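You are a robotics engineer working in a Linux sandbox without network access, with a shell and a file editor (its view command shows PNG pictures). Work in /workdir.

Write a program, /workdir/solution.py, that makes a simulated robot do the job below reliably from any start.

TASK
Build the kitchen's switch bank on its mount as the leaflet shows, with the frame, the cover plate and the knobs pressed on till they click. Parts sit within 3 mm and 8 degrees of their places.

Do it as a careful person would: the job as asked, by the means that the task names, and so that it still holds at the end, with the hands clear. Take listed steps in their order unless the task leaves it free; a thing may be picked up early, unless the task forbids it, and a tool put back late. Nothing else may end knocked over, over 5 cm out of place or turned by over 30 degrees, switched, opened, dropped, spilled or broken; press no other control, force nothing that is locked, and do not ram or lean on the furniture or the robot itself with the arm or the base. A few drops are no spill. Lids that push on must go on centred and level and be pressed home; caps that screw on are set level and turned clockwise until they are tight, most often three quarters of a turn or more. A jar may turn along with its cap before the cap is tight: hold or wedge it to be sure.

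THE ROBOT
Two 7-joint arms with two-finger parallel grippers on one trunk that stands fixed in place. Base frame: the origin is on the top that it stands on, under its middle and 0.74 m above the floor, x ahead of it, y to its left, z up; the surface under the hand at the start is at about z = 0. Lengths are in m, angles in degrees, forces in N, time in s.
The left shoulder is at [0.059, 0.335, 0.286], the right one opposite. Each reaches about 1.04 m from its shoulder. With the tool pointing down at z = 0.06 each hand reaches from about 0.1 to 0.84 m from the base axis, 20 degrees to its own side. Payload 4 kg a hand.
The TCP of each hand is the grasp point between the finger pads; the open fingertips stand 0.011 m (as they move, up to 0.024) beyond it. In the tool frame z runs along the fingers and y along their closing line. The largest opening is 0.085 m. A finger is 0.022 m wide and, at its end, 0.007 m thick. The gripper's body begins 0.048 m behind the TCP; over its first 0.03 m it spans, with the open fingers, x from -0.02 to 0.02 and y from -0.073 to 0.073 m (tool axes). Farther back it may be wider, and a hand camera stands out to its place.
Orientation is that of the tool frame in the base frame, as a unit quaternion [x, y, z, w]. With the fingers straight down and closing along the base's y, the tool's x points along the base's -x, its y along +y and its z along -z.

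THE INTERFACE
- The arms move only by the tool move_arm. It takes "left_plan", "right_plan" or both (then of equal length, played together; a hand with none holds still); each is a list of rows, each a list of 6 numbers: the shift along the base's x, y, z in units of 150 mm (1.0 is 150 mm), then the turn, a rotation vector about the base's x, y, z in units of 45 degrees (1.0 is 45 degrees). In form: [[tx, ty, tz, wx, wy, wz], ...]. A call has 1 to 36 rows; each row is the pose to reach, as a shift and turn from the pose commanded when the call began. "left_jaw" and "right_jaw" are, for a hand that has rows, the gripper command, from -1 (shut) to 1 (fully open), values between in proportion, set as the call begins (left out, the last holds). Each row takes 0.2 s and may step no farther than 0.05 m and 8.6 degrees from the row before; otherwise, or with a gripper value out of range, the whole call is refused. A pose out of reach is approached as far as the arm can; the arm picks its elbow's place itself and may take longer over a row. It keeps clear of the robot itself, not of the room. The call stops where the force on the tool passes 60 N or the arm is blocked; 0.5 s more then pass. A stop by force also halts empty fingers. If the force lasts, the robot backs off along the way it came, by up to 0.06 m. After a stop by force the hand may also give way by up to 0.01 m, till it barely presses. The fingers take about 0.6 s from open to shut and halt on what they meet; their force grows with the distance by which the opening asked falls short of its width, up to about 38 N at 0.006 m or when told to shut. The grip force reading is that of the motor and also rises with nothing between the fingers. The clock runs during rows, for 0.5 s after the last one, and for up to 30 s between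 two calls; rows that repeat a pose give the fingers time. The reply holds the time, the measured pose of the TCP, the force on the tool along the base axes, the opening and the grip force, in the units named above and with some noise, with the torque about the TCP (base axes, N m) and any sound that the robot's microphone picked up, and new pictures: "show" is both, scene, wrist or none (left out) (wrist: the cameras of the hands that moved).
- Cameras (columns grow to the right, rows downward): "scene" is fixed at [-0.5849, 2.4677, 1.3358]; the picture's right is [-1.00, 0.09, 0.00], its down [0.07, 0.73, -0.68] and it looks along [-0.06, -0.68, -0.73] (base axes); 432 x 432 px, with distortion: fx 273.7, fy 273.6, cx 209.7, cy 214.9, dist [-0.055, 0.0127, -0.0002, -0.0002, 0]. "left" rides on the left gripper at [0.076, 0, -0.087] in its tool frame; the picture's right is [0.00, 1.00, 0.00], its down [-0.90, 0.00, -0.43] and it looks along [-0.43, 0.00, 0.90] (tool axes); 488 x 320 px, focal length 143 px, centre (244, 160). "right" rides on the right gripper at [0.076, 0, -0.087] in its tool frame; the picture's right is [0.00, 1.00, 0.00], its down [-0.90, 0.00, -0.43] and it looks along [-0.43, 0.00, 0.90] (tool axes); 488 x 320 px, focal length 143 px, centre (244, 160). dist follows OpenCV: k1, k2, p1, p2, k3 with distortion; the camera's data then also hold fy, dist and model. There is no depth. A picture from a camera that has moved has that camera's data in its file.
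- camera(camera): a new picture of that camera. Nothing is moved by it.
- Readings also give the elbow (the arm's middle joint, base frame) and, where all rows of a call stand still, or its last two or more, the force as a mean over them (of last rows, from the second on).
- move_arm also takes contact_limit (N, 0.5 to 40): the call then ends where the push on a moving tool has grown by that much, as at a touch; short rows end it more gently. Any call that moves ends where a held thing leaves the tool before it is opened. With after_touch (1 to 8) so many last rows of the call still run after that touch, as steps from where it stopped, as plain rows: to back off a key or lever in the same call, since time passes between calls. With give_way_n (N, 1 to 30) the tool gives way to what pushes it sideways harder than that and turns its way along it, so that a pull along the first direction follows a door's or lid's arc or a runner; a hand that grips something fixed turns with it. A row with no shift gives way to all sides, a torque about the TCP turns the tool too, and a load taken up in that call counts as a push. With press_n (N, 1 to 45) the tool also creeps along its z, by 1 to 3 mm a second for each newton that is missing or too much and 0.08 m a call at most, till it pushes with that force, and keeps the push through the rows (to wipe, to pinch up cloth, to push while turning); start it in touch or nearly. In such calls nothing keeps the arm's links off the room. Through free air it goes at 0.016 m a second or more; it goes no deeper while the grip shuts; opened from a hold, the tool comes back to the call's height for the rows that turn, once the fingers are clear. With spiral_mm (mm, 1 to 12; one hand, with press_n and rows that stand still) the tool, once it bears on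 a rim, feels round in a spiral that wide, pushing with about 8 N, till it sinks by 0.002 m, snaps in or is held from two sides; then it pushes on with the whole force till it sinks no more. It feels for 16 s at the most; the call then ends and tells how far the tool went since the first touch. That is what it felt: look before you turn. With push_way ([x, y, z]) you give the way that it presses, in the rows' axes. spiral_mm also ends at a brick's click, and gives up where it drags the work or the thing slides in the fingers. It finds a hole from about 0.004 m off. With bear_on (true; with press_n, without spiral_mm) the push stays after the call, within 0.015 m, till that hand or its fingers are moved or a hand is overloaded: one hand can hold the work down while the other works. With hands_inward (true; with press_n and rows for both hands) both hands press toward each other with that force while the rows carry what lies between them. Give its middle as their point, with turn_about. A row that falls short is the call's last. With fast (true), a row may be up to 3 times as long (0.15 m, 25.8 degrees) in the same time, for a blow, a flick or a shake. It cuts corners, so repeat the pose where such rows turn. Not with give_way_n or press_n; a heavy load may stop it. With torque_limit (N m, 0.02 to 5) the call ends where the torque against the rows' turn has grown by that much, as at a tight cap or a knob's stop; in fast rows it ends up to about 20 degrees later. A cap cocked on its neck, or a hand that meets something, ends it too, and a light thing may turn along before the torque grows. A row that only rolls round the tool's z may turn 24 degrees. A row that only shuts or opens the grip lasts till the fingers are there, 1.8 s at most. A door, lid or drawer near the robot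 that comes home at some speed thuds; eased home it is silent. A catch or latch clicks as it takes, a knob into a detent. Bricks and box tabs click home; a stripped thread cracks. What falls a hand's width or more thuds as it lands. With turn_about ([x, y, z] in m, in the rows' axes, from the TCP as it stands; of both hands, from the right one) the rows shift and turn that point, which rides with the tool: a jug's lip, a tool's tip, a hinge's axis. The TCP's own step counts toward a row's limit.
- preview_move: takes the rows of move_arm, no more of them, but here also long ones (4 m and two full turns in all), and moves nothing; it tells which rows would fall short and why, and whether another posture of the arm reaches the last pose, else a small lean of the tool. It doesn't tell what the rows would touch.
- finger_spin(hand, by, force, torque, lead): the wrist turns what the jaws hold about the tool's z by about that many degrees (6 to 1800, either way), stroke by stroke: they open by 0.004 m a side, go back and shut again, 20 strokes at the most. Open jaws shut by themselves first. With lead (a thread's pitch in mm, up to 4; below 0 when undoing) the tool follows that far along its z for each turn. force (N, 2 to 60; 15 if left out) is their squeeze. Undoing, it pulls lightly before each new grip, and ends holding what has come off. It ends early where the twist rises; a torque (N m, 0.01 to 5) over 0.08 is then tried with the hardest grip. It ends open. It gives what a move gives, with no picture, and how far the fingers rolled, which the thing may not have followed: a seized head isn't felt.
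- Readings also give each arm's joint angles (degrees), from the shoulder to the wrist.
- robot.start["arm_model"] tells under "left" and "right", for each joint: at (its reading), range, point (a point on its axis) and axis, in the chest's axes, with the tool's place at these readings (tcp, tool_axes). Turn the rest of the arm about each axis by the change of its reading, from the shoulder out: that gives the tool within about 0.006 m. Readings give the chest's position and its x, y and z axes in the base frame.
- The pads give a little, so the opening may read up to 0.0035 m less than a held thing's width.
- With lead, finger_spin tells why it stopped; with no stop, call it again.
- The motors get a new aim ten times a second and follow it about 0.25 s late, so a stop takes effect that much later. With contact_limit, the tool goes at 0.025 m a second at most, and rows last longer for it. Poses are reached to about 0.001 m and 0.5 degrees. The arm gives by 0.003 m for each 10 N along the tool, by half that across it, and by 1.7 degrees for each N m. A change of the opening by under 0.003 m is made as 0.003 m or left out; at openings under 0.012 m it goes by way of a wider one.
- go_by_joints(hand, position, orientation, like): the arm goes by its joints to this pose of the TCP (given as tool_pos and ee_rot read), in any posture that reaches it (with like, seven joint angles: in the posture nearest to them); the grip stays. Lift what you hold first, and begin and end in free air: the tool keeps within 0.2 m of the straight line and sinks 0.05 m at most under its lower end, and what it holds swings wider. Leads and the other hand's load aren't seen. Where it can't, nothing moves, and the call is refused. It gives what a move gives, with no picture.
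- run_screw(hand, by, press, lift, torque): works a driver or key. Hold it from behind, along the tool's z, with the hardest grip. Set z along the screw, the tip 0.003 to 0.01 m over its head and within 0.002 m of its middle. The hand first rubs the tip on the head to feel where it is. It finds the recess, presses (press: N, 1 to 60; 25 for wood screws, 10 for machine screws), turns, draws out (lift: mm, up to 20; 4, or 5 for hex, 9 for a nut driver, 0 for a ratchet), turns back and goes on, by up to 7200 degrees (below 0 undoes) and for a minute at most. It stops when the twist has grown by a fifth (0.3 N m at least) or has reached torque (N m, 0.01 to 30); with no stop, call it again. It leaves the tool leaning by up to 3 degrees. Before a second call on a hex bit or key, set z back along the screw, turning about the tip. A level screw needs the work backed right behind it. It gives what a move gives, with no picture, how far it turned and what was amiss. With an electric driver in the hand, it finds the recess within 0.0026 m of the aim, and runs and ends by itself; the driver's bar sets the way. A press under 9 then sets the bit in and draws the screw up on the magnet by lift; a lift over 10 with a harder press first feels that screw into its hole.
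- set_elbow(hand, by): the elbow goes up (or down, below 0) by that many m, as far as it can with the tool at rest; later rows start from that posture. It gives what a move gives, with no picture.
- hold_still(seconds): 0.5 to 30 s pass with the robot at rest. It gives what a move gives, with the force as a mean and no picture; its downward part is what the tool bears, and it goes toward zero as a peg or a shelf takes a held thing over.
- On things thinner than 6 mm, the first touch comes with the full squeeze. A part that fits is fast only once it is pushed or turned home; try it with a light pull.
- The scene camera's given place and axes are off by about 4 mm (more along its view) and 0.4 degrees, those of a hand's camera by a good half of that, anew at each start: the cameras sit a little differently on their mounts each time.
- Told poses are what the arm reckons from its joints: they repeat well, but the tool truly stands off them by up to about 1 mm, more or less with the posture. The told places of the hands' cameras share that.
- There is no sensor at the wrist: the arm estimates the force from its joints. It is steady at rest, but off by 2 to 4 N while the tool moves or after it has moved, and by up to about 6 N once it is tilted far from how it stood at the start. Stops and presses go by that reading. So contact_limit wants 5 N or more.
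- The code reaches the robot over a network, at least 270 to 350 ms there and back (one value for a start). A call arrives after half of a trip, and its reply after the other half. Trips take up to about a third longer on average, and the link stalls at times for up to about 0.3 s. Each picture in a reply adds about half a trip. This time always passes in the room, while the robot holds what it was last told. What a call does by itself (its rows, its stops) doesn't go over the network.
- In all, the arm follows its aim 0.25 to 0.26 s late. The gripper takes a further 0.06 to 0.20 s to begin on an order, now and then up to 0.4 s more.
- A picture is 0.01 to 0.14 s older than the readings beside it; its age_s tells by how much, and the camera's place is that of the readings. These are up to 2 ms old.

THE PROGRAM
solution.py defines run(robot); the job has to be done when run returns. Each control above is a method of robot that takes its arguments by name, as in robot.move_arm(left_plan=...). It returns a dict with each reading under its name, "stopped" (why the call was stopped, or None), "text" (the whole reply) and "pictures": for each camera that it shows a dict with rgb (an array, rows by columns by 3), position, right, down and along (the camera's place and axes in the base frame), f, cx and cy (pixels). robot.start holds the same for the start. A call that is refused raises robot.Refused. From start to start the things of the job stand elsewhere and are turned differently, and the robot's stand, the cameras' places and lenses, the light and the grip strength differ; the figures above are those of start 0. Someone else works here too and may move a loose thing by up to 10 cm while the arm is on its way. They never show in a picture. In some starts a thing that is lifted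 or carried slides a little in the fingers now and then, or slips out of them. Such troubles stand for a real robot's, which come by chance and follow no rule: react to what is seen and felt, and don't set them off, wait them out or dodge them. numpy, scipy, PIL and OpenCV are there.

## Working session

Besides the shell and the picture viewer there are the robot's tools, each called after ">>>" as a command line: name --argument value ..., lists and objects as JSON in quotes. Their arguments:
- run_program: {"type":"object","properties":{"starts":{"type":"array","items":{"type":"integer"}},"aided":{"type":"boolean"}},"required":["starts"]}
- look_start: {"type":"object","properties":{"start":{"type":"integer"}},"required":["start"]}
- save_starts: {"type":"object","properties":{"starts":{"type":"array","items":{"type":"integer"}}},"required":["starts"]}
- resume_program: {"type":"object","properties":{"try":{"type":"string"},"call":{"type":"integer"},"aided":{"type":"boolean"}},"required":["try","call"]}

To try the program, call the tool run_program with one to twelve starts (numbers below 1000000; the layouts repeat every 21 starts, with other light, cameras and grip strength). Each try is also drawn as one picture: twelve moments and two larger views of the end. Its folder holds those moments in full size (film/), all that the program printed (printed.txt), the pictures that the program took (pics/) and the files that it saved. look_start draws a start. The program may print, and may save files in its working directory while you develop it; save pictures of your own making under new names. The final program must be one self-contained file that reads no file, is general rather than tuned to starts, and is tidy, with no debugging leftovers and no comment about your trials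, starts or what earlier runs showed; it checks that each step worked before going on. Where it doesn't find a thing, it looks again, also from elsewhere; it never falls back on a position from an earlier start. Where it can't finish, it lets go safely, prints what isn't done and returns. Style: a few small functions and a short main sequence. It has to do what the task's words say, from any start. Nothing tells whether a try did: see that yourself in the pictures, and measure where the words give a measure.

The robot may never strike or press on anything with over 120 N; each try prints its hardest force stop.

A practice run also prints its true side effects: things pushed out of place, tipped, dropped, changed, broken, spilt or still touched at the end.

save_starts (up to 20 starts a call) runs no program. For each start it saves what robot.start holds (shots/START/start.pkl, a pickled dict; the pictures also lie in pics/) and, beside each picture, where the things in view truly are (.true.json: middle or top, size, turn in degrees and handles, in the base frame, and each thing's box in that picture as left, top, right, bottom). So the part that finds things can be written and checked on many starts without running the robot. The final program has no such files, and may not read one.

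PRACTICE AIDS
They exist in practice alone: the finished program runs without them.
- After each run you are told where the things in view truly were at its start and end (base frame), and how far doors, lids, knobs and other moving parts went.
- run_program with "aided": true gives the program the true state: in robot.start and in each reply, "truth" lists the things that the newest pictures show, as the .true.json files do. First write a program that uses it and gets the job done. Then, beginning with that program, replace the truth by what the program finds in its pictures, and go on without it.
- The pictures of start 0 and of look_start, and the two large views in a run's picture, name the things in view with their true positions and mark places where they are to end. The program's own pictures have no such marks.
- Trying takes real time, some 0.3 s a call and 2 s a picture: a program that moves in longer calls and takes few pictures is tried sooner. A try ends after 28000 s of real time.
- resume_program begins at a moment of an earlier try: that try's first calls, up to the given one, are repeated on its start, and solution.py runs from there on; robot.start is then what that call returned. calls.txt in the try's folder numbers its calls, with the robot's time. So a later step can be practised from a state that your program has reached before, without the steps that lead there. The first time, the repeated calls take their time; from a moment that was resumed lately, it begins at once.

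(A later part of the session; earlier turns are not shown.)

```bash
cd /workdir && sed -n 870,1215p solution.py
```

```text
def plainness(knob, views, blockers):
    """How like the rest of a knob's top its middle looks; the hole of its underside would be dark or glint."""
    spots = moved(knob.at, np.c_[np.vstack([(0, 0), ring(7)]), np.full(25, 13.5)] * MM)
    lights = [view.sample(view.project(spots)).mean(1) + 10 for view in views
              if (view.eye - spots[0]) @ knob.at[:3, 2] > 0.3 * norm(view.eye - spots[0]) and view.sees(spots, blockers).mean() > 0.8]
    return np.median([-abs(np.log(light[0] / np.median(light[1:]))) for light in lights] or [-0.3 if knob.rest == "head down" else -0.08])


# ---------------------------------------------------------------- choosing a grasp

HOVER = 0.055
PLAY = 14 * MM
LEANS = range(-18, 61, 6)
SYMMETRY = {"cover": [0], "knob": range(0, 360, 15)}


@dataclass(eq=False)
class Grasp:
    """The tool's pose in the thing's frame, the thing's width there, whether the pads hold it square, and their play as they come down."""
    tool: np.ndarray
    width: float
    cost: float
    square: bool = True
    play: float = PLAY

    @property
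    def opening(self):
        return self.width + self.play

    def put(self, at):
        return replace(self, tool=at @ self.tool)


def pad(width, lean, lowest):
    """A leaning tool with its pads' lowest corner at a height in mm, and the points of a pad."""
    points = np.array(list(product(np.linspace(-11, 11, 23), [0], np.linspace(-37, 0, 38)))) * MM + (0, 0, fingertip(width * MM))
    tool = tool_pose((0, 0, 0), 0, lean)
    tool = raised(tool, lowest * MM - moved(tool, points)[:, 2].min())
    return tool, moved(tool, points) / MM


def pinch(yaw, width, lowest, band, leans=LEANS, aside=(0,), cost=0.0, square=True):
    """Grasps with the pads' touch on a band of the thing's height centred, or aside; sizes in mm."""
    grasps = []
    for lean in leans:
        tool, points = pad(width, lean, lowest)
        middle = points[(points[:, 2] > band[0]) & (points[:, 2] < band[1]), 0].mean()
        grasps += [Grasp(pose(yaw=yaw) @ pose(((x - middle) * MM, 0, 0)) @ tool, width * MM, cost + ((lean - 15) / 15) ** 2 + abs(x), square)
                   for x in aside]
    return grasps


@lru_cache
def firm_grasps(kind):
    """Grasps that are good for fitting a part."""
    if kind == "frame":
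        return pinch(0, 55, 1.5, (0, 8), range(0, 25, 6)) + pinch(90, 48, 1.5, (0, 8), cost=6)
    if kind == "cover":
        return pinch(90, 57, 4, (0, 21)) + pinch(-90, 57, 4, (0, 21))
    if kind == "knob":
        return pinch(0, 21, 2.5, (0, 14), aside=(-4, 0, 4))
    return pinch(0, 32, 18, (23, 31), aside=(-4, 0, 4)) + pinch(90, 24, 18, (23, 31), aside=(-4, 0, 4), cost=2)


@lru_cache
def loose_grasps(kind, rest):
    """Grasps that are good enough to take a part out of a tight spot."""
    thing, grasps = resting(kind, rest), []
    if kind in LUMPS:
        yaws, width, play, aside = ([90], 52, 32 * MM, span(60, 30)) if thing.long else (range(0, 180, 15), 36, 20 * MM, [0])
        grasps = [replace(grasp, play=play, cost=grasp.cost / 6 + 2 * lowest) for yaw, lowest in product(yaws, np.arange(2.5, 27, 3))
                  for grasp in pinch(yaw, width, lowest, (0, lowest + 10), aside=aside, square=False)]
    elif thing.long:
        grasps = [replace(grasp, square=not thing.upset) for grasp in firm_grasps(kind)]
    else:
        lowests, band = ((18, 22), (23, 31)) if kind in MODULES and not thing.upset else ((2.5, 6), (0, 14))
        for yaw, lowest in product(range(0, 360 if thing.upset else 15 if kind == "knob" else 180, 15), lowests):
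            width = np.ptp(thing.put(pose(yaw=-yaw)).corners[:, 1]) / MM + (kind == "knob")
            grasps += pinch(yaw, width, lowest, band, aside=(-5, 0, 5), square=False, cost=3 * (yaw % 90 > 0) + (lowest - lowests[0]) / 2)
    return [grasp.put(inv(thing.at)) for grasp in grasps]


@lru_cache
def turning_grasps(kind, rest):
    """Grasps from a slant for a quarter turn toward upright: they clear the table with the part on its side and on its end."""
    sides, clear = ([(0, 21, 21)], 1.2) if kind == "knob" else ([(0, 32, 24), (90, 24, 32)], 2.8)
    end, grasps = resting(kind, rest if rest == "head down" else "upright"), []
    for (yaw, width, thick), lean in product(sides, (-42, -30, -18, 48, 60, 72)):
        tool, points = pad(width, lean, clear if kind == "knob" or end.upset else 14)
        x = clear - thick / 2 - points[:, 0].min() if lean > 0 else thick / 2 - clear - points[:, 0].max()
        grasps.append(Grasp(inv(end.at) @ pose(yaw=yaw) @ pose((x * MM, 0, 0)) @ tool, width * MM, 0, False))
    return grasps


def pushes(thing, aside=(0, 0, 0), width=0, yaws=range(0, 360, 15)):
    """Ways of setting the fingertips on a part's top, so many mm apart and aside of its middle."""
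    spot, top = pose(np.multiply(aside, MM)) @ thing.footing, resting(thing.kind, thing.rest).corners[:, 2].max() / MM
    return [replace(grasp, play=0).put(inv(thing.at) @ spot @ pose(yaw=yaw)) for yaw in yaws for grasp in pinch(0, width, top, (top - 1, top + 0.5))]


@dataclass(eq=False)
class Stand:
    """Where the tool takes or leaves a thing, the shift from there to where it hovers, and the arm's posture as it hovers."""
    thing: Thing
    tool: np.ndarray
    lift: np.ndarray
    joints: np.ndarray
    cost: float


def stands(thing, grasp, obstacles, near, slants=(0, 0.06), turns=None):
    """The ways of coming down on a thing with this grasp, the best first; a slant comes in from the wrist's side."""
    found = []
    for turn in turns or SYMMETRY.get(thing.kind, (0, 180)):
        tool = thing.at @ pose(yaw=turn) @ grasp.tool
        if tool[2, 2] > -0.2 or abs(tool[2, 1]) > 0.3 or not in_reach(tool):
            continue
        snug = gaps([tool], hand_points(round(grasp.width / MM)), obstacles).min() + 2 * MM
        for slant in slants if snug > 0.5 * MM else ():
            lift = pose(yaw=yaw_of(tool))[:3, :3] @ (-slant, 0, HOVER)
            path = [pose(lift * share) @ tool for share in np.linspace(0, 1, 7)]
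            gap = min(snug, gaps(path, hand_points(round(grasp.opening / MM)), obstacles).min())
            joints, cost = posture_for(path[-1], near, 1 / 150) if gap > 0.5 * MM and all(map(in_reach, path)) else (None, 0)
            if joints is not None:
                cost += posture_for(raised(tool, -8 * MM), joints, 1 / 30)[1] + max(0, 6 - gap / MM) ** 2 / 3 + 3 * bool(slant)
                found.append(Stand(thing, tool, pose(lift), joints, cost))
                if gap > min(snug, 6 * MM) - MM:
                    break
    return sorted((stand for stand in found if stand.cost < np.inf), key=lambda stand: stand.cost)


def swings(thing, obstacles, near):
    """Ways of turning a long part end over end in its place, the best first: grasp, stand, and the tool's further poses.

    The hand lifts one end till the part hangs past the upright, stands the other end on the table and lowers the part round that.
    """
    wide, long, high = np.ptp(resting(thing.kind, "upright").corners, axis=0)
    between_pads, found = pose((long / 2 - 0.022, 0, high / 2)), []
    for yaw, lean in product((90, -90), (54, 42)):
        grasp, = pinch(0, wide / MM, 1.5, (0, high / MM), [lean], [between_pads[0, 3] / MM], square=False)
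        place, tools = thing.footing @ pose(yaw=yaw), []
        for angle in (15, 35, 55, 75, 95, 115, 130, 145, 160, 177):
            far_end = (long * (min(angle / 115, 1) - 0.5), 0, high / 2 * abs(np.cos(np.radians(angle))) + 0.01 * (angle < 115))
            part = place @ pose(far_end, pitch=-angle) @ pose((long / 2, 0, -high / 2))
            tools.append(part @ between_pads @ pose(pitch=(160 - lean) * max(0, angle - 115) / 62) @ inv(between_pads) @ grasp.tool)
        grasp = grasp.put(inv(thing.at) @ place)
        for stand in stands(thing, grasp, obstacles, near, [0], [0]):
            chain = list(accumulate(tools, lambda last, tool: posture_for(tool, last[0], 1 / 10) if last[1] < np.inf else last,
                                    initial=(stand.joints, stand.cost)))
            if max(cost for _, cost in chain[1:]) < 25 and gaps(tools, hand_points(round(wide / MM)), obstacles).min() > 2 * MM:
                found.append((sum(cost for _, cost in chain), grasp, stand, tools))
    return [way[1:] for way in sorted(found, key=lambda way: way[0])]


@dataclass(eq=False)
class Carry:
    """How a thing gets from where it is to another place."""
    grasp: Grasp
    take: Stand
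    leave: Stand
    cost: float


def choose(bench, things, places, grasps):
    """The best way of carrying one of the things to one of the places, or None."""
    best, round_places = None, bench.obstacles(things[0] if len(things) == 1 else None)
    for grasp, place in product(sorted(grasps, key=lambda grasp: grasp.cost), places):
        if best and grasp.cost + 4 > best.cost:
            break
        for leave, thing in product(stands(place, replace(grasp, play=PLAY), round_places, bench.hand.joints, [0])[:1], things):
            for take in stands(thing, grasp, bench.obstacles(thing), leave.joints):
                cost = grasp.cost + take.cost + leave.cost + bench.bad_luck(take) + bench.bad_luck(leave)
                if best is None or cost < best.cost:
                    best = Carry(grasp, take, leave, cost)
    return best


# ---------------------------------------------------------------- the bench

CAMERA = np.array([0.076, 0, -0.087])
LEAFLET_ROW = block(330, 2000, -200, 0, x=165).put(pose((0.43, 0.3, 0), pitch=-54))
ARM_BASE = block(0, 0, 0, 100, 60, 330, 60)
STRAY_PARTS = block(3000, 3000, -100, 40)
FIRST_LOOKS = [(0.28, 0.5), (0.28, 0.25), (0.25, 0.7), (0.3, 0.05)]
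WIDE_LOOKS = [(-0.11, 0.2, -45), (0.05, 0.24, -90), (0.2, 0.22, 0), (0.17, 0, 0), (0.2, -0.22, 0), (0.05, -0.22, 90), (-0.11, -0.2, 60)]
CLOSE_LOOKS = [(0.02, -0.12), (0.1, 0), (0.02, 0.12)]


def leaflet_plan(mount):
    """The parts in their places, in the order of the leaflet's steps; the slots count from the mount's blue end."""
    slots = (3.5 - np.arange(8)) * PITCH
    modules = ["dimmer"] * 4 + ["white"] * 2 + ["red", "orange"]
    return [thing.put(mount) for thing in (
        Thing("frame", pose((0, 0, 0.04))),
        *(Thing(kind, pose((0, y, 0.0255), 90)) for kind, y in zip(modules, slots)),
        Thing("cover", pose((0, 0, 0.04))),
        *(Thing("knob", pose((0, y, 0.062))) for y in slots[:4]))]


class Bench:
    """What is known of the bench: what is built, what is still to be fitted, the loose parts and what else is in the way."""

    def __init__(self, hand):
        self.hand = hand
        self.built, self.todo, self.loose = [], [], []
        self.tried, self.handled, self.searched, self.frame_rest = [], [], [], "upright"
        self.fixed, self.foreign = [block(3000, 3000, -100, 110), LEAFLET_ROW], None
        self.wide_views, self.close_views = [], []
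        self.mount = self.floor = None

    def blockers(self, but=None):
        return ROBOT_BOXES + boxes_of(thing for thing in self.built + self.loose if thing is not but)

    def obstacles(self, but=None):
        return self.fixed + self.blockers(but)

    def bad_luck(self, stand):
        """The extra cost of a grasp that is like those tried in vain."""
        return 10 * sum(apart(stand.tool, tool) < 0.015 and turn_of(inv(tool) @ stand.tool).magnitude() < 0.3 for tool in self.tried)

    def tries_at(self, thing):
        return sum(apart(thing.at, other.at) < 0.03 and thing.rest == other.rest for other in self.handled)

    def expects(self, thing):
        """Whether a faint find is likely true: at the first survey, or where an untouched part of its family stood before."""
        return self.floor is None or not self.tries_at(thing) and any(
            family_of(other) == family_of(thing) and apart(other.at, thing.at) < 4 * MM for other in self.loose)

    def go(self, target, joints=None):
        self.hand.travel(target, self.obstacles() + [STRAY_PARTS], joints)

    def look_from(self, eye, facing, tilt=10):
        """A view from about this place, as a list that is empty where the arm can't get there."""
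        away = np.r_[(eye - SHOULDER)[:2], 0]
        eye = eye + away * max(0, 0.13 / norm(away) - 1)
        options = []
        for turn, lean in product(range(-120, 121, 15), (5, 15, 25, 35, 45)):
            tool = tool_pose(eye, facing + turn, lean) @ pose(-CAMERA)
            joints, cost = posture_for(tool, self.hand.joints)
            if joints is not None and gaps([tool], self.hand.points(), self.obstacles() + [STRAY_PARTS]).min() > 0.015:
                options.append((cost + (turn / 35) ** 2 + ((lean - tilt) / 12) ** 2, tool))
        for _, tool in sorted(options, key=lambda option: option[0])[:4]:
            with suppress(Trouble):
                self.go(tool)
                return [self.hand.look()]
        return []

    def look_wide(self, shift=(0, 0)):
        return [view for x, y, facing in WIDE_LOOKS for view in self.look_from(np.r_[self.mount[:2, 3] + (x, y) + shift, 0.28], facing)]

    def look_near(self, spot, angles=(0, 120, 240), away=0.08):
        return [view for angle in angles for view in self.look_from(moved(pose(spot, angle), np.array([[away, 0, 0.195]]))[0], angle, 35)]

    def look_again(self, earlier_views):
        self.hand.grip(0.085)
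        views = []
        for earlier in earlier_views:
            with suppress(Trouble):
                self.go(earlier.tool, earlier.joints)
                views.append(self.hand.look(earlier))
        return views

    def first_survey(self):
        views = []
        for x, y in FIRST_LOOKS:
            if self.mount is None:
                views += self.look_from(np.array([x, y, 0.36]), 0)
                self.mount = find_mount(views)
        if self.mount is None:
            raise Trouble("the mount was not found")
        self.wide_views = self.look_wide()
        self.close_views = [view for xy in CLOSE_LOOKS for view in self.look_from(np.r_[self.mount[:2, 3] + xy, 0.26], 0, 25)]
        views += self.wide_views + self.close_views
        self.hand.camera_error, self.mount = calibrate(views, self.mount)
        self.built, self.todo = [Thing("mount", self.mount)], leaflet_plan(self.mount)
        self.take_stock(views)

    def take_stock(self, views):
        """Find the leaflet and the parts still to be fitted: the large ones, what has changed, the upright ones, then any others.

        Tells whether all of them stand upright on the table.
        """
        chart, found = Chart(views, self.mount), []

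        def taken():
            return boxes_of(self.built + found) + ROBOT_BOXES

        def missing(family):
            return sum(family_of(goal) == family for goal in self.todo) - sum(family_of(thing) == family for thing in found)

        def find(family, count):
            return [thing for merit, thing in chart.find(family, taken(), count) if merit > (-0.3 if self.expects(thing) else 0)]

        leaflet = find("leaflet", 1)
        found += leaflet
        found += find("cover", missing("cover"))
        found += [replace(frame, rest=self.frame_rest) for frame in find("frame", missing("frame"))]
        clouds = [cloud for cloud in chart.lumps(taken(), boxes_of(self.built + found[len(leaflet):]), boxes_of(self.handled))
                  if not lump(cloud).long or any(map(missing, LONG_PARTS))]
        self.loose += map(lump, clouds)
        for cloud in clouds:
            small = not lump(cloud).long and cloud[:, 2].min() < 0.017
            found.append(small and self.examine(cloud.mean(0), views, taken()) or lump(cloud))
        for family in ("module", "knob"):
            found += find(family, missing(family))
        for family, kind in (("module", "white"), ("knob", "knob")) * 2:
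            ruled_out = taken() + self.fixed[2:] + [self.foreign, ARM_BASE] + boxes_of(self.searched[-8:])
            if missing(family) > 0 and self.foreign and (guess := chart.likeliest(kind, ruled_out, self.handled + self.todo[:1])):
                part = self.examine(guess.middle, views, taken())
                (found if part else self.searched).append(part or guess)
        complete = all(missing(family) <= 0 for family in FAMILIES)
        self.loose = [chart.named(thing, boxes_of(self.built + leaflet) + ROBOT_BOXES) for thing in found[len(leaflet):]
                      if thing.kind not in LUMPS or not complete]
        self.floor = chart.floor
        clutter = chart.clutter(taken() + [block(0, 0, 0, 10, radius=130)])
        row = LEAFLET_ROW.put(pose((0, self.mount[1, 3] - 1.72, 0))) if leaflet else LEAFLET_ROW
        self.fixed, self.foreign = [TABLE, clutter, row] + boxes_of(leaflet), clutter if complete else self.foreign
        return complete and not any(thing.upset for thing in self.loose)

    def examine(self, spot, views, blockers):
        """Make out from close by which small part lies on the table at this spot, or None."""
        kinds = {"white" if goal.kind in ("red", "orange") else goal.kind for goal in self.todo} & {"white", "dimmer", "knob"}
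        views = self.look_near(spot * (1, 1, 0)) + sorted(views, key=lambda view: norm(view.eye - spot))[:3]
        part = Chart(views, self.mount).recognise(spot, sorted(kinds), blockers)
        return self.right_way_round(part, views, blockers) if part and part.kind == "knob" else part

    def right_way_round(self, knob, views, blockers):
        """Tell a knob's top from its underside; one that lies on its side is looked at from both ends."""
        other = resting("knob", "flat" if knob.upset else "head down").put(knob.footing @ pose(yaw=180))
        if knob.upset:
            views = views + self.look_near(knob.footing[:3, 3], (yaw_of(knob.footing), yaw_of(other.footing)), 0.17)
        return max(knob, other, key=lambda way: plainness(way, views, blockers))

    def free_places(self, thing, rest):
        """Up to six spots with room for this thing, near it and within easy reach; for each, the ways it could rest there."""
        step, yaws, spine = (6, range(0, 180, 15), span(110, 36)) if thing.long else (12, [0], np.zeros(1))
        spots = np.vstack([rigid(self.floor[::step, ::step].reshape(-1, 3), turn_of(pose(yaw=yaw))) for yaw in yaws])
        obstacles = [box for box in self.obstacles(None if thing.kind == "lump" else thing) if box is not TABLE]
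        room = depth_in(obstacles, moved(spots, (np.outer(spine, (0, 1, 0)) + (0, 0, 4)) * MM)).min(1)
        cost = (norm(spots[:, :3, 3] - thing.at[:3, 3], axis=1) + 2 * np.abs(norm(spots[:, :2, 3] - SHOULDER[:2], axis=1) - 0.33)
                - 5 * room.clip(0, 0.07))
        chosen = []
        for spot in spots[np.argsort(cost)][room[np.argsort(cost)] > 0.04]:
            if all(apart(spot, other) > 0.06 for other in chosen):
                chosen.append(spot)
        return [[resting(thing.kind, rest).put(spot @ pose(yaw=yaw)) for yaw in range(0, 360, 180 if thing.long else 45)] for spot in chosen[:6]]
```

```bash
cd /workdir && sed -n 1215,1545p solution.py
```

```text
        return [[resting(thing.kind, rest).put(spot @ pose(yaw=yaw)) for yaw in range(0, 360, 180 if thing.long else 45)] for spot in chosen[:6]]


# ---------------------------------------------------------------- handling the parts

DROP = 6.5 * MM
AWKWARD = 17
ATTEMPTS = 20


def approach(bench, grasp, stand):
    """Go over a loose thing and look at it again; gives the tool's pose for the grasp."""
    hand = bench.hand
    bench.tried.append(stand.tool)
    bench.handled.append(stand.thing)
    hand.grip(grasp.opening)
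    bench.go(stand.lift @ stand.tool, stand.joints)
    if stand.thing.kind in LUMPS or (stand.thing.kind, stand.thing.rest) == ("knob", "flat"):
        return stand.tool
    seen, score = locate([hand.look()], stand.thing, bench.blockers(stand.thing), (12, 12), 6)
    if score < 0.08 or apart(seen.footing, stand.thing.footing) > 4 * MM:
        raise Trouble("it is no longer where it was")
    return seen.at @ inv(stand.thing.at) @ stand.tool


def take(bench, grasp, stand):
    """Grip a loose thing, see how it sits in the fingers, and lift it."""
    hand, thing = bench.hand, stand.thing
    tool = approach(bench, grasp, stand)
    try:
        arrived = hand.feel(stand.lift @ tool, tool, limit=8)
        if not arrived or hand.at[2, 3] > tool[2, 3] + 1.5 * MM:
            raise Trouble("the fingers did not get round it")
        hand.grip(0)
        if not THINNEST < hand.opening < grasp.width + 12 * MM or grasp.square and abs(hand.opening - grasp.width) > 3 * MM:
            raise Trouble("the fingers did not get hold of it")
        held = replace(thing, at=hand.at @ pose((inv(hand.at) @ tool)[:3, 3] * (1, 0, 1)) @ inv(grasp.tool))
        if grasp.square:
            held, share = refit([hand.look()], held, (2, 0.2, 0.05, 0.05, 0.05, 0.1), bench.blockers(thing),
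                                pivot=pose(hand.at[:3, 3], yaw_of(hand.at)))
            if share < 0.35 and thing.long:
                raise Trouble("it sits wrongly in the fingers")
        load = held.put(inv(hand.at))
        if not hand.feel(raised(tool, 0.01), limit=8):
            raise Trouble("it is stuck")
    except Trouble:
        let_go(hand, grasp, stand)
        raise
    bench.loose.remove(thing)
    hand.load = load
    hand.feel(stand.lift @ tool, limit=20)
    hand.check_load()


def let_go(hand, grasp, stand):
    hand.grip(max(grasp.width + PLAY, hand.opening + 4 * MM))
    hand.load = None
    hand.move(stand.lift @ hand.aim)


def set_down(bench, grasp, stand):
    bench.go(stand.lift @ stand.tool, stand.joints)
    bench.hand.feel(raised(stand.tool, -0.025 if stand.thing.kind in LUMPS else -1 * MM), limit=6)
    let_go(bench.hand, grasp, stand)


def put_aside(bench, carry):
    """Lay a held small part on an open place, and a long one where it came from."""
    thing = carry.take.thing
    places = [] if thing.long or not bench.hand.load else sum(bench.free_places(thing, thing.rest)[:3], [])
    options = [stand for place in places for stand in stands(place, carry.grasp, bench.obstacles(), bench.hand.joints, [0])]
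    for stand in sorted(options, key=lambda stand: stand.cost)[:3] + [carry.take]:
        with suppress(Trouble):
            if bench.hand.load:
                set_down(bench, carry.grasp, stand)


def line_up(bench, grasp, stand):
    """Look at the held part and at what it goes onto; gives the tool's pose that puts it in its place."""
    hand, place = bench.hand, stand.tool @ inv(grasp.tool)
    view = hand.look()
    hand.check_load()
    held = hand.load.put(hand.at)
    if held.kind in LONG_PARTS:
        held, _ = refit([view], held, (0.3, 0.2, 4, 0.1, 1.5, 0.1), reaches=(6, 4, 3, 2, 1.5, 1.5),
                        pivot=pose(hand.at[:3, 3] + 0.015 * hand.at[:3, 2], yaw_of(hand.at)))
    marks = [thing for thing in bench.built if thing.kind in ("mount", "frame", "cover")]
    shift, share = fit([view], marks, (2, 2, 0.3, 0.1, 0.1, 0.5), boxes_of([held] + [thing for thing in bench.built if thing not in marks]), place)
    if share > 0.5:
        place = pose((*(shift @ place)[:2, 3], place[2, 3]), yaw_of(shift @ place))
    return place @ inv(held.at) @ hand.at


def press_home(hand, grasp, tool):
    """Press the held part onto its seat, and if the fingers only slide on it, press on its top; tells whether it clicked."""
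    clicks, above = hand.clicks, raised(tool, np.ptp(hand.load.put(tool).corners[:, 2]) + 3 * MM)
    hand.move(hand.at, rest=10, press_n=30, push_way=DOWN)
    hand.check_load()
    if hand.clicks == clicks and hand.at[2, 3] < tool[2, 3] + 2 * MM:
        hand.grip(grasp.opening)
        hand.move(above)
        hand.grip(grasp.width - 12 * MM)
        hand.feel(tool, limit=6)
        hand.move(hand.at, rest=10, press_n=38, push_way=DOWN)
        hand.move(above)
        hand.grip(grasp.opening)
        if hand.clicks == clicks:
            hand.feel(tool, limit=8)
            hand.grip(0)
    return hand.clicks > clicks


def seat(bench, grasp, stand):
    """Lower the held part onto its seat, feeling round for it if it lands early; all but the modules are pressed till they click."""
    hand, module = bench.hand, stand.thing.kind in MODULES
    bench.go(stand.lift @ stand.tool, stand.joints)
    hand.feel(raised(line_up(bench, grasp, stand), 0.028 if module else 0.018), limit=10)
    tool, clicks = line_up(bench, grasp, stand), hand.clicks
    hand.move(raised(tool, hand.at[2, 3] - tool[2, 3]), rest=1)
    hand.move(tool, contact_limit=6)
    if hand.at[2, 3] > tool[2, 3] + 3.5 * MM:
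        hand.move(hand.at, rest=10, press_n=10, push_way=DOWN, spiral_mm=4)
    hand.check_load()
    if not (hand.at[2, 3] < tool[2, 3] + 9 * MM if module else hand.clicks > clicks or press_home(hand, grasp, tool)):
        hand.check_load()
        if stand.thing.kind == "frame" and hand.at[2, 3] < tool[2, 3] + 1 * MM:
            bench.frame_rest = "head down"
        hand.move(raised(hand.at, HOVER + tool[2, 3] - hand.at[2, 3]))
        raise Trouble("it did not go onto its seat")
    let_go(hand, grasp, stand)


def in_place(bench, goal, views):
    """Whether the pictures show this module in its place."""
    blockers = boxes_of(bench.built)
    seen, score = search(views, goal, [span(4, 1), span(4, 1), span(14, 1), [0], [0], [0]], blockers)
    return score > 0.25 and apart(seen.at, goal.at) < 7 * MM


def ranked(bench, thing, grasps):
    """The grasps that are possible on a thing, the best first: cost, grasp and stand."""
    obstacles = bench.obstacles(thing)
    return sorted(((grasp.cost + stand.cost + bench.bad_luck(stand), grasp, stand) for grasp in grasps
                   for stand in stands(thing, grasp, obstacles, bench.hand.joints, turns=[0])), key=lambda way: way[0])


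def touch(bench, grasp, stand):
    """Set the fingertips on a thing's top; tells whether they met it."""
    hand, slack = bench.hand, 0.015 if stand.thing.kind in LUMPS else 0.005
    hand.grip(grasp.width)
    bench.go(stand.lift @ stand.tool, stand.joints)
    hand.feel(raised(stand.tool, -slack), limit=6)
    return hand.reply["stopped"] and apart(hand.at, stand.tool) < slack + 1 * MM


def press_again(bench):
    """After a pop, press on all that had clicked; a knob that is not felt is to be fitted anew."""
    hand = bench.hand
    hand.pops = 0
    for thing in [thing for thing in bench.built[1:] if thing.kind not in MODULES]:
        for _, grasp, stand in ranked(bench, thing, pushes(thing, width=37, yaws=(90, -90)) if thing.long else pushes(thing))[:1]:
            with suppress(Trouble):
                if touch(bench, grasp, stand):
                    hand.move(hand.at, rest=10, press_n=35, push_way=DOWN)
                elif thing.kind == "knob":
                    bench.built.remove(thing)
                    bench.todo.append(thing)
                hand.move(stand.lift @ hand.at)


def drag(bench, thing):
    """Draw a part that the fingers can't get round into the open, pressing near its top's trailing edge; tells whether there was a way."""
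    hand, obstacles, shifts = bench.hand, bench.obstacles(thing), []
    for yaw, length in product(range(0, 360, 20), (0.025, 0.045, 0.07)):
        shift = pose(yaw=yaw)[:3, 0] * length
        way = np.linspace(thing.corners, thing.corners + shift, 7) * (1, 1, 0) + (0, 0, 4 * MM)
        room = depth_in([box for box in obstacles if box is not TABLE], way).min(1)
        if room[1:].min() > min(room[0], 2 * MM) and room[-1] > 2 * MM:
            shifts.append((min(room[-1], 0.03) + 0.3 * min(norm((way[-1].mean(0) - SHOULDER)[:2]), 0.25), shift))
    touches = [(aside, *way) for aside in product((-5, 0, 5), (-5, 0, 5), [0]) for way in ranked(bench, thing, pushes(thing, aside))[:3]]
    for _, shift in sorted(shifts, key=lambda pair: -pair[0]):
        for *_, grasp, stand in sorted(touches, key=lambda touch: touch[1] + 2 * shift @ touch[0] / norm(shift)):
            ends = [pose(shift) @ stand.tool, stand.lift @ pose(shift) @ stand.tool]
            if all(len(postures(end)[0]) for end in ends) and gaps(ends, hand_points(0), obstacles).min() > 2 * MM:
                bench.tried.append(stand.tool)
                bench.handled.append(thing)
                if touch(bench, grasp, stand):
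                    hand.move(raised(hand.at, -2 * MM), pose(shift) @ raised(hand.at, -2 * MM), step=0.003)
                hand.move(stand.lift @ hand.at)
                return True
    return False


def turn_over(bench, grasp, stand, tools):
    """Swing a long part end over end."""
    take(bench, grasp, stand)
    for tool in tools:
        arrived = bench.hand.feel(tool, limit=20)
        bench.hand.check_load()
        if not arrived:
            break
    let_go(bench.hand, grasp, stand)
    bench.frame_rest = "upright"


def staging(bench, thing, grasps, rest, onward):
    """A way of setting a part to rest at an open place; onward keeps those of the places that serve the next step. Or None."""
    costs = {grasp: grasp.cost + stand.cost + bench.bad_luck(stand)
             for grasp in grasps for stand in stands(thing, grasp, bench.obstacles(thing), bench.hand.joints)[:1]}
    for worse, places in product((12, np.inf), bench.free_places(thing, rest) if costs else ()):
        carry = choose(bench, [thing], onward(places), [grasp for grasp, cost in costs.items() if cost < min(costs.values()) + worse])
        if carry:
            return carry
    return None


def next_rest(thing):
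    """How an upset small part rests after a quarter turn toward upright."""
    return "upright" if thing.rest != "head down" else "flat" if thing.kind == "knob" else "edgeways"


def way_up(bench, thing):
    """A way of turning an upset small part a quarter turn toward upright, or else of moving a part to where it can be turned. Or None."""
    obstacles, near = bench.obstacles(thing), bench.hand.joints

    def effort(places, grasp):
        return min((stand.cost for place in places for stand in stands(place, grasp, obstacles, near)), default=np.inf)

    def turnable(places):
        if thing.kind in LUMPS or not places[0].upset:
            return places
        if thing.long:
            return [place for place in places if swings(place, obstacles, near)]
        turned = [resting(place.kind, next_rest(place)).put(place.footing) for place in places]
        leaving = {grasp: effort(turned, grasp) for grasp in turning_grasps(thing.kind, places[0].rest)}
        costs = [min(effort([place], grasp) + cost for grasp, cost in leaving.items()) for place in places]
        return [place for place, cost in zip(places, costs) if cost < min(costs) + 5]

    turn = thing.kind in (*MODULES, "knob") and staging(bench, thing, turning_grasps(thing.kind, thing.rest), next_rest(thing), turnable)
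    return turn or staging(bench, thing, loose_grasps(thing.kind, thing.rest), thing.rest, turnable)


def way_in(bench, things, place):
    """A way of carrying one of the parts to its place, or where that is awkward, to an open place from where it is easy. Or None."""
    def handy(places):
        onward = choose(bench, places[:4], [place], firm_grasps(place.kind))
        return [onward.take.thing] if onward and onward.cost < AWKWARD else []

    ways = [choose(bench, things, [place], firm_grasps(place.kind))]
    if not ways[0] or ways[0].cost > AWKWARD:
        ways += islice(filter(None, (staging(bench, thing, loose_grasps(thing.kind, "upright"), "upright", handy) for thing in things)), 1)
    return min(filter(None, ways), key=lambda way: way.cost, default=None)


def next_things(bench, goal):
    """The loose things to choose from: first a dropped part, which may be in the way, unless that has been tried often."""
    upset = sorted((thing for thing in bench.loose if thing.upset), key=lambda thing: bench.tries_at(thing) + 2 * (thing.kind == "lump"))
    ready = [thing for thing in bench.loose if thing.kind == goal.kind and not thing.upset]
    return ready if ready and (not upset or bench.tries_at(upset[0]) > 3) else upset[:1]


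def try_part(bench, goal, things):
    """Fit a part and tell that it is seated, or else only bring one nearer to where and how it can be taken for that."""
    if not things:
        raise Trouble("it was not found")
    place, upset = goal.put(pose((0, 0, DROP * (goal.kind in MODULES)))), things[0].upset
    for swing in swings(things[0], bench.obstacles(things[0]), bench.hand.joints) if upset and things[0].kind in LONG_PARTS else ():
        if bench.bad_luck(swing[1]) < 20:
            turn_over(bench, *swing)
            return False
    carry = way_up(bench, things[0]) if upset else way_in(bench, things, place)
    doubtful = not carry or (bench.tries_at(things[0]) % 3 == 2 if upset else goal.kind == "knob" and carry.cost > AWKWARD)
    if doubtful and drag(bench, things[0]):
        return False
    if not carry:
        bench.handled.append(things[0])
        raise Trouble("it can't be reached")
    take(bench, carry.grasp, carry.take)
    try:
        (seat if carry.leave.thing is place else set_down)(bench, carry.grasp, carry.leave)
    except Trouble:
        bench.tried.append(carry.leave.tool)
        put_aside(bench, carry)
        raise
    left = carry.leave.thing
    if left.rest != "upright" and not bench.tries_at(left):
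        bench.loose.append(left)
        return try_part(bench, goal, [left])
    return left is place


def fit_part(bench, goal):
    """Get one part into its place, looking over the bench again after every mishap or move."""
    bench.tried, bench.handled, bench.searched = [], [], []
    for attempt in range(ATTEMPTS):
        seated, things = False, next_things(bench, goal)
        try:
            seated = try_part(bench, goal, things)
        except (Trouble, bench.hand.robot.Refused) as why:
            print(f"{goal.kind}: {why}")
        close = bench.look_again(bench.close_views)
        if seated and (goal.kind not in MODULES or in_place(bench, goal, close)):
            bench.close_views = close
            return
        wide = bench.look_again(bench.wide_views)
        others = bench.look_wide(pose(yaw=137 * attempt)[:2, 0] * 0.05) if not things or attempt % 4 == 3 else []
        if len(close + wide + others) > 3 and bench.take_stock(close + wide + others):
            bench.close_views, bench.wide_views = close, wide
    raise Trouble(f"the {goal.kind} could not be fitted")


def run(robot):
    bench = Bench(Hand(robot))
    park_right_arm(robot)
    try:
        bench.first_survey()
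        while bench.todo:
            fit_part(bench, bench.todo[0])
            bench.built.append(bench.todo.pop(0))
            if bench.hand.pops:
                press_again(bench)
        print("The switch bank is built.")
    except (Trouble, robot.Refused) as why:
        print(f"Not finished: {why}. Still to be fitted: {', '.join(goal.kind for goal in bench.todo) or 'everything'}.")
    bench.look_again(bench.wide_views[:1])
```

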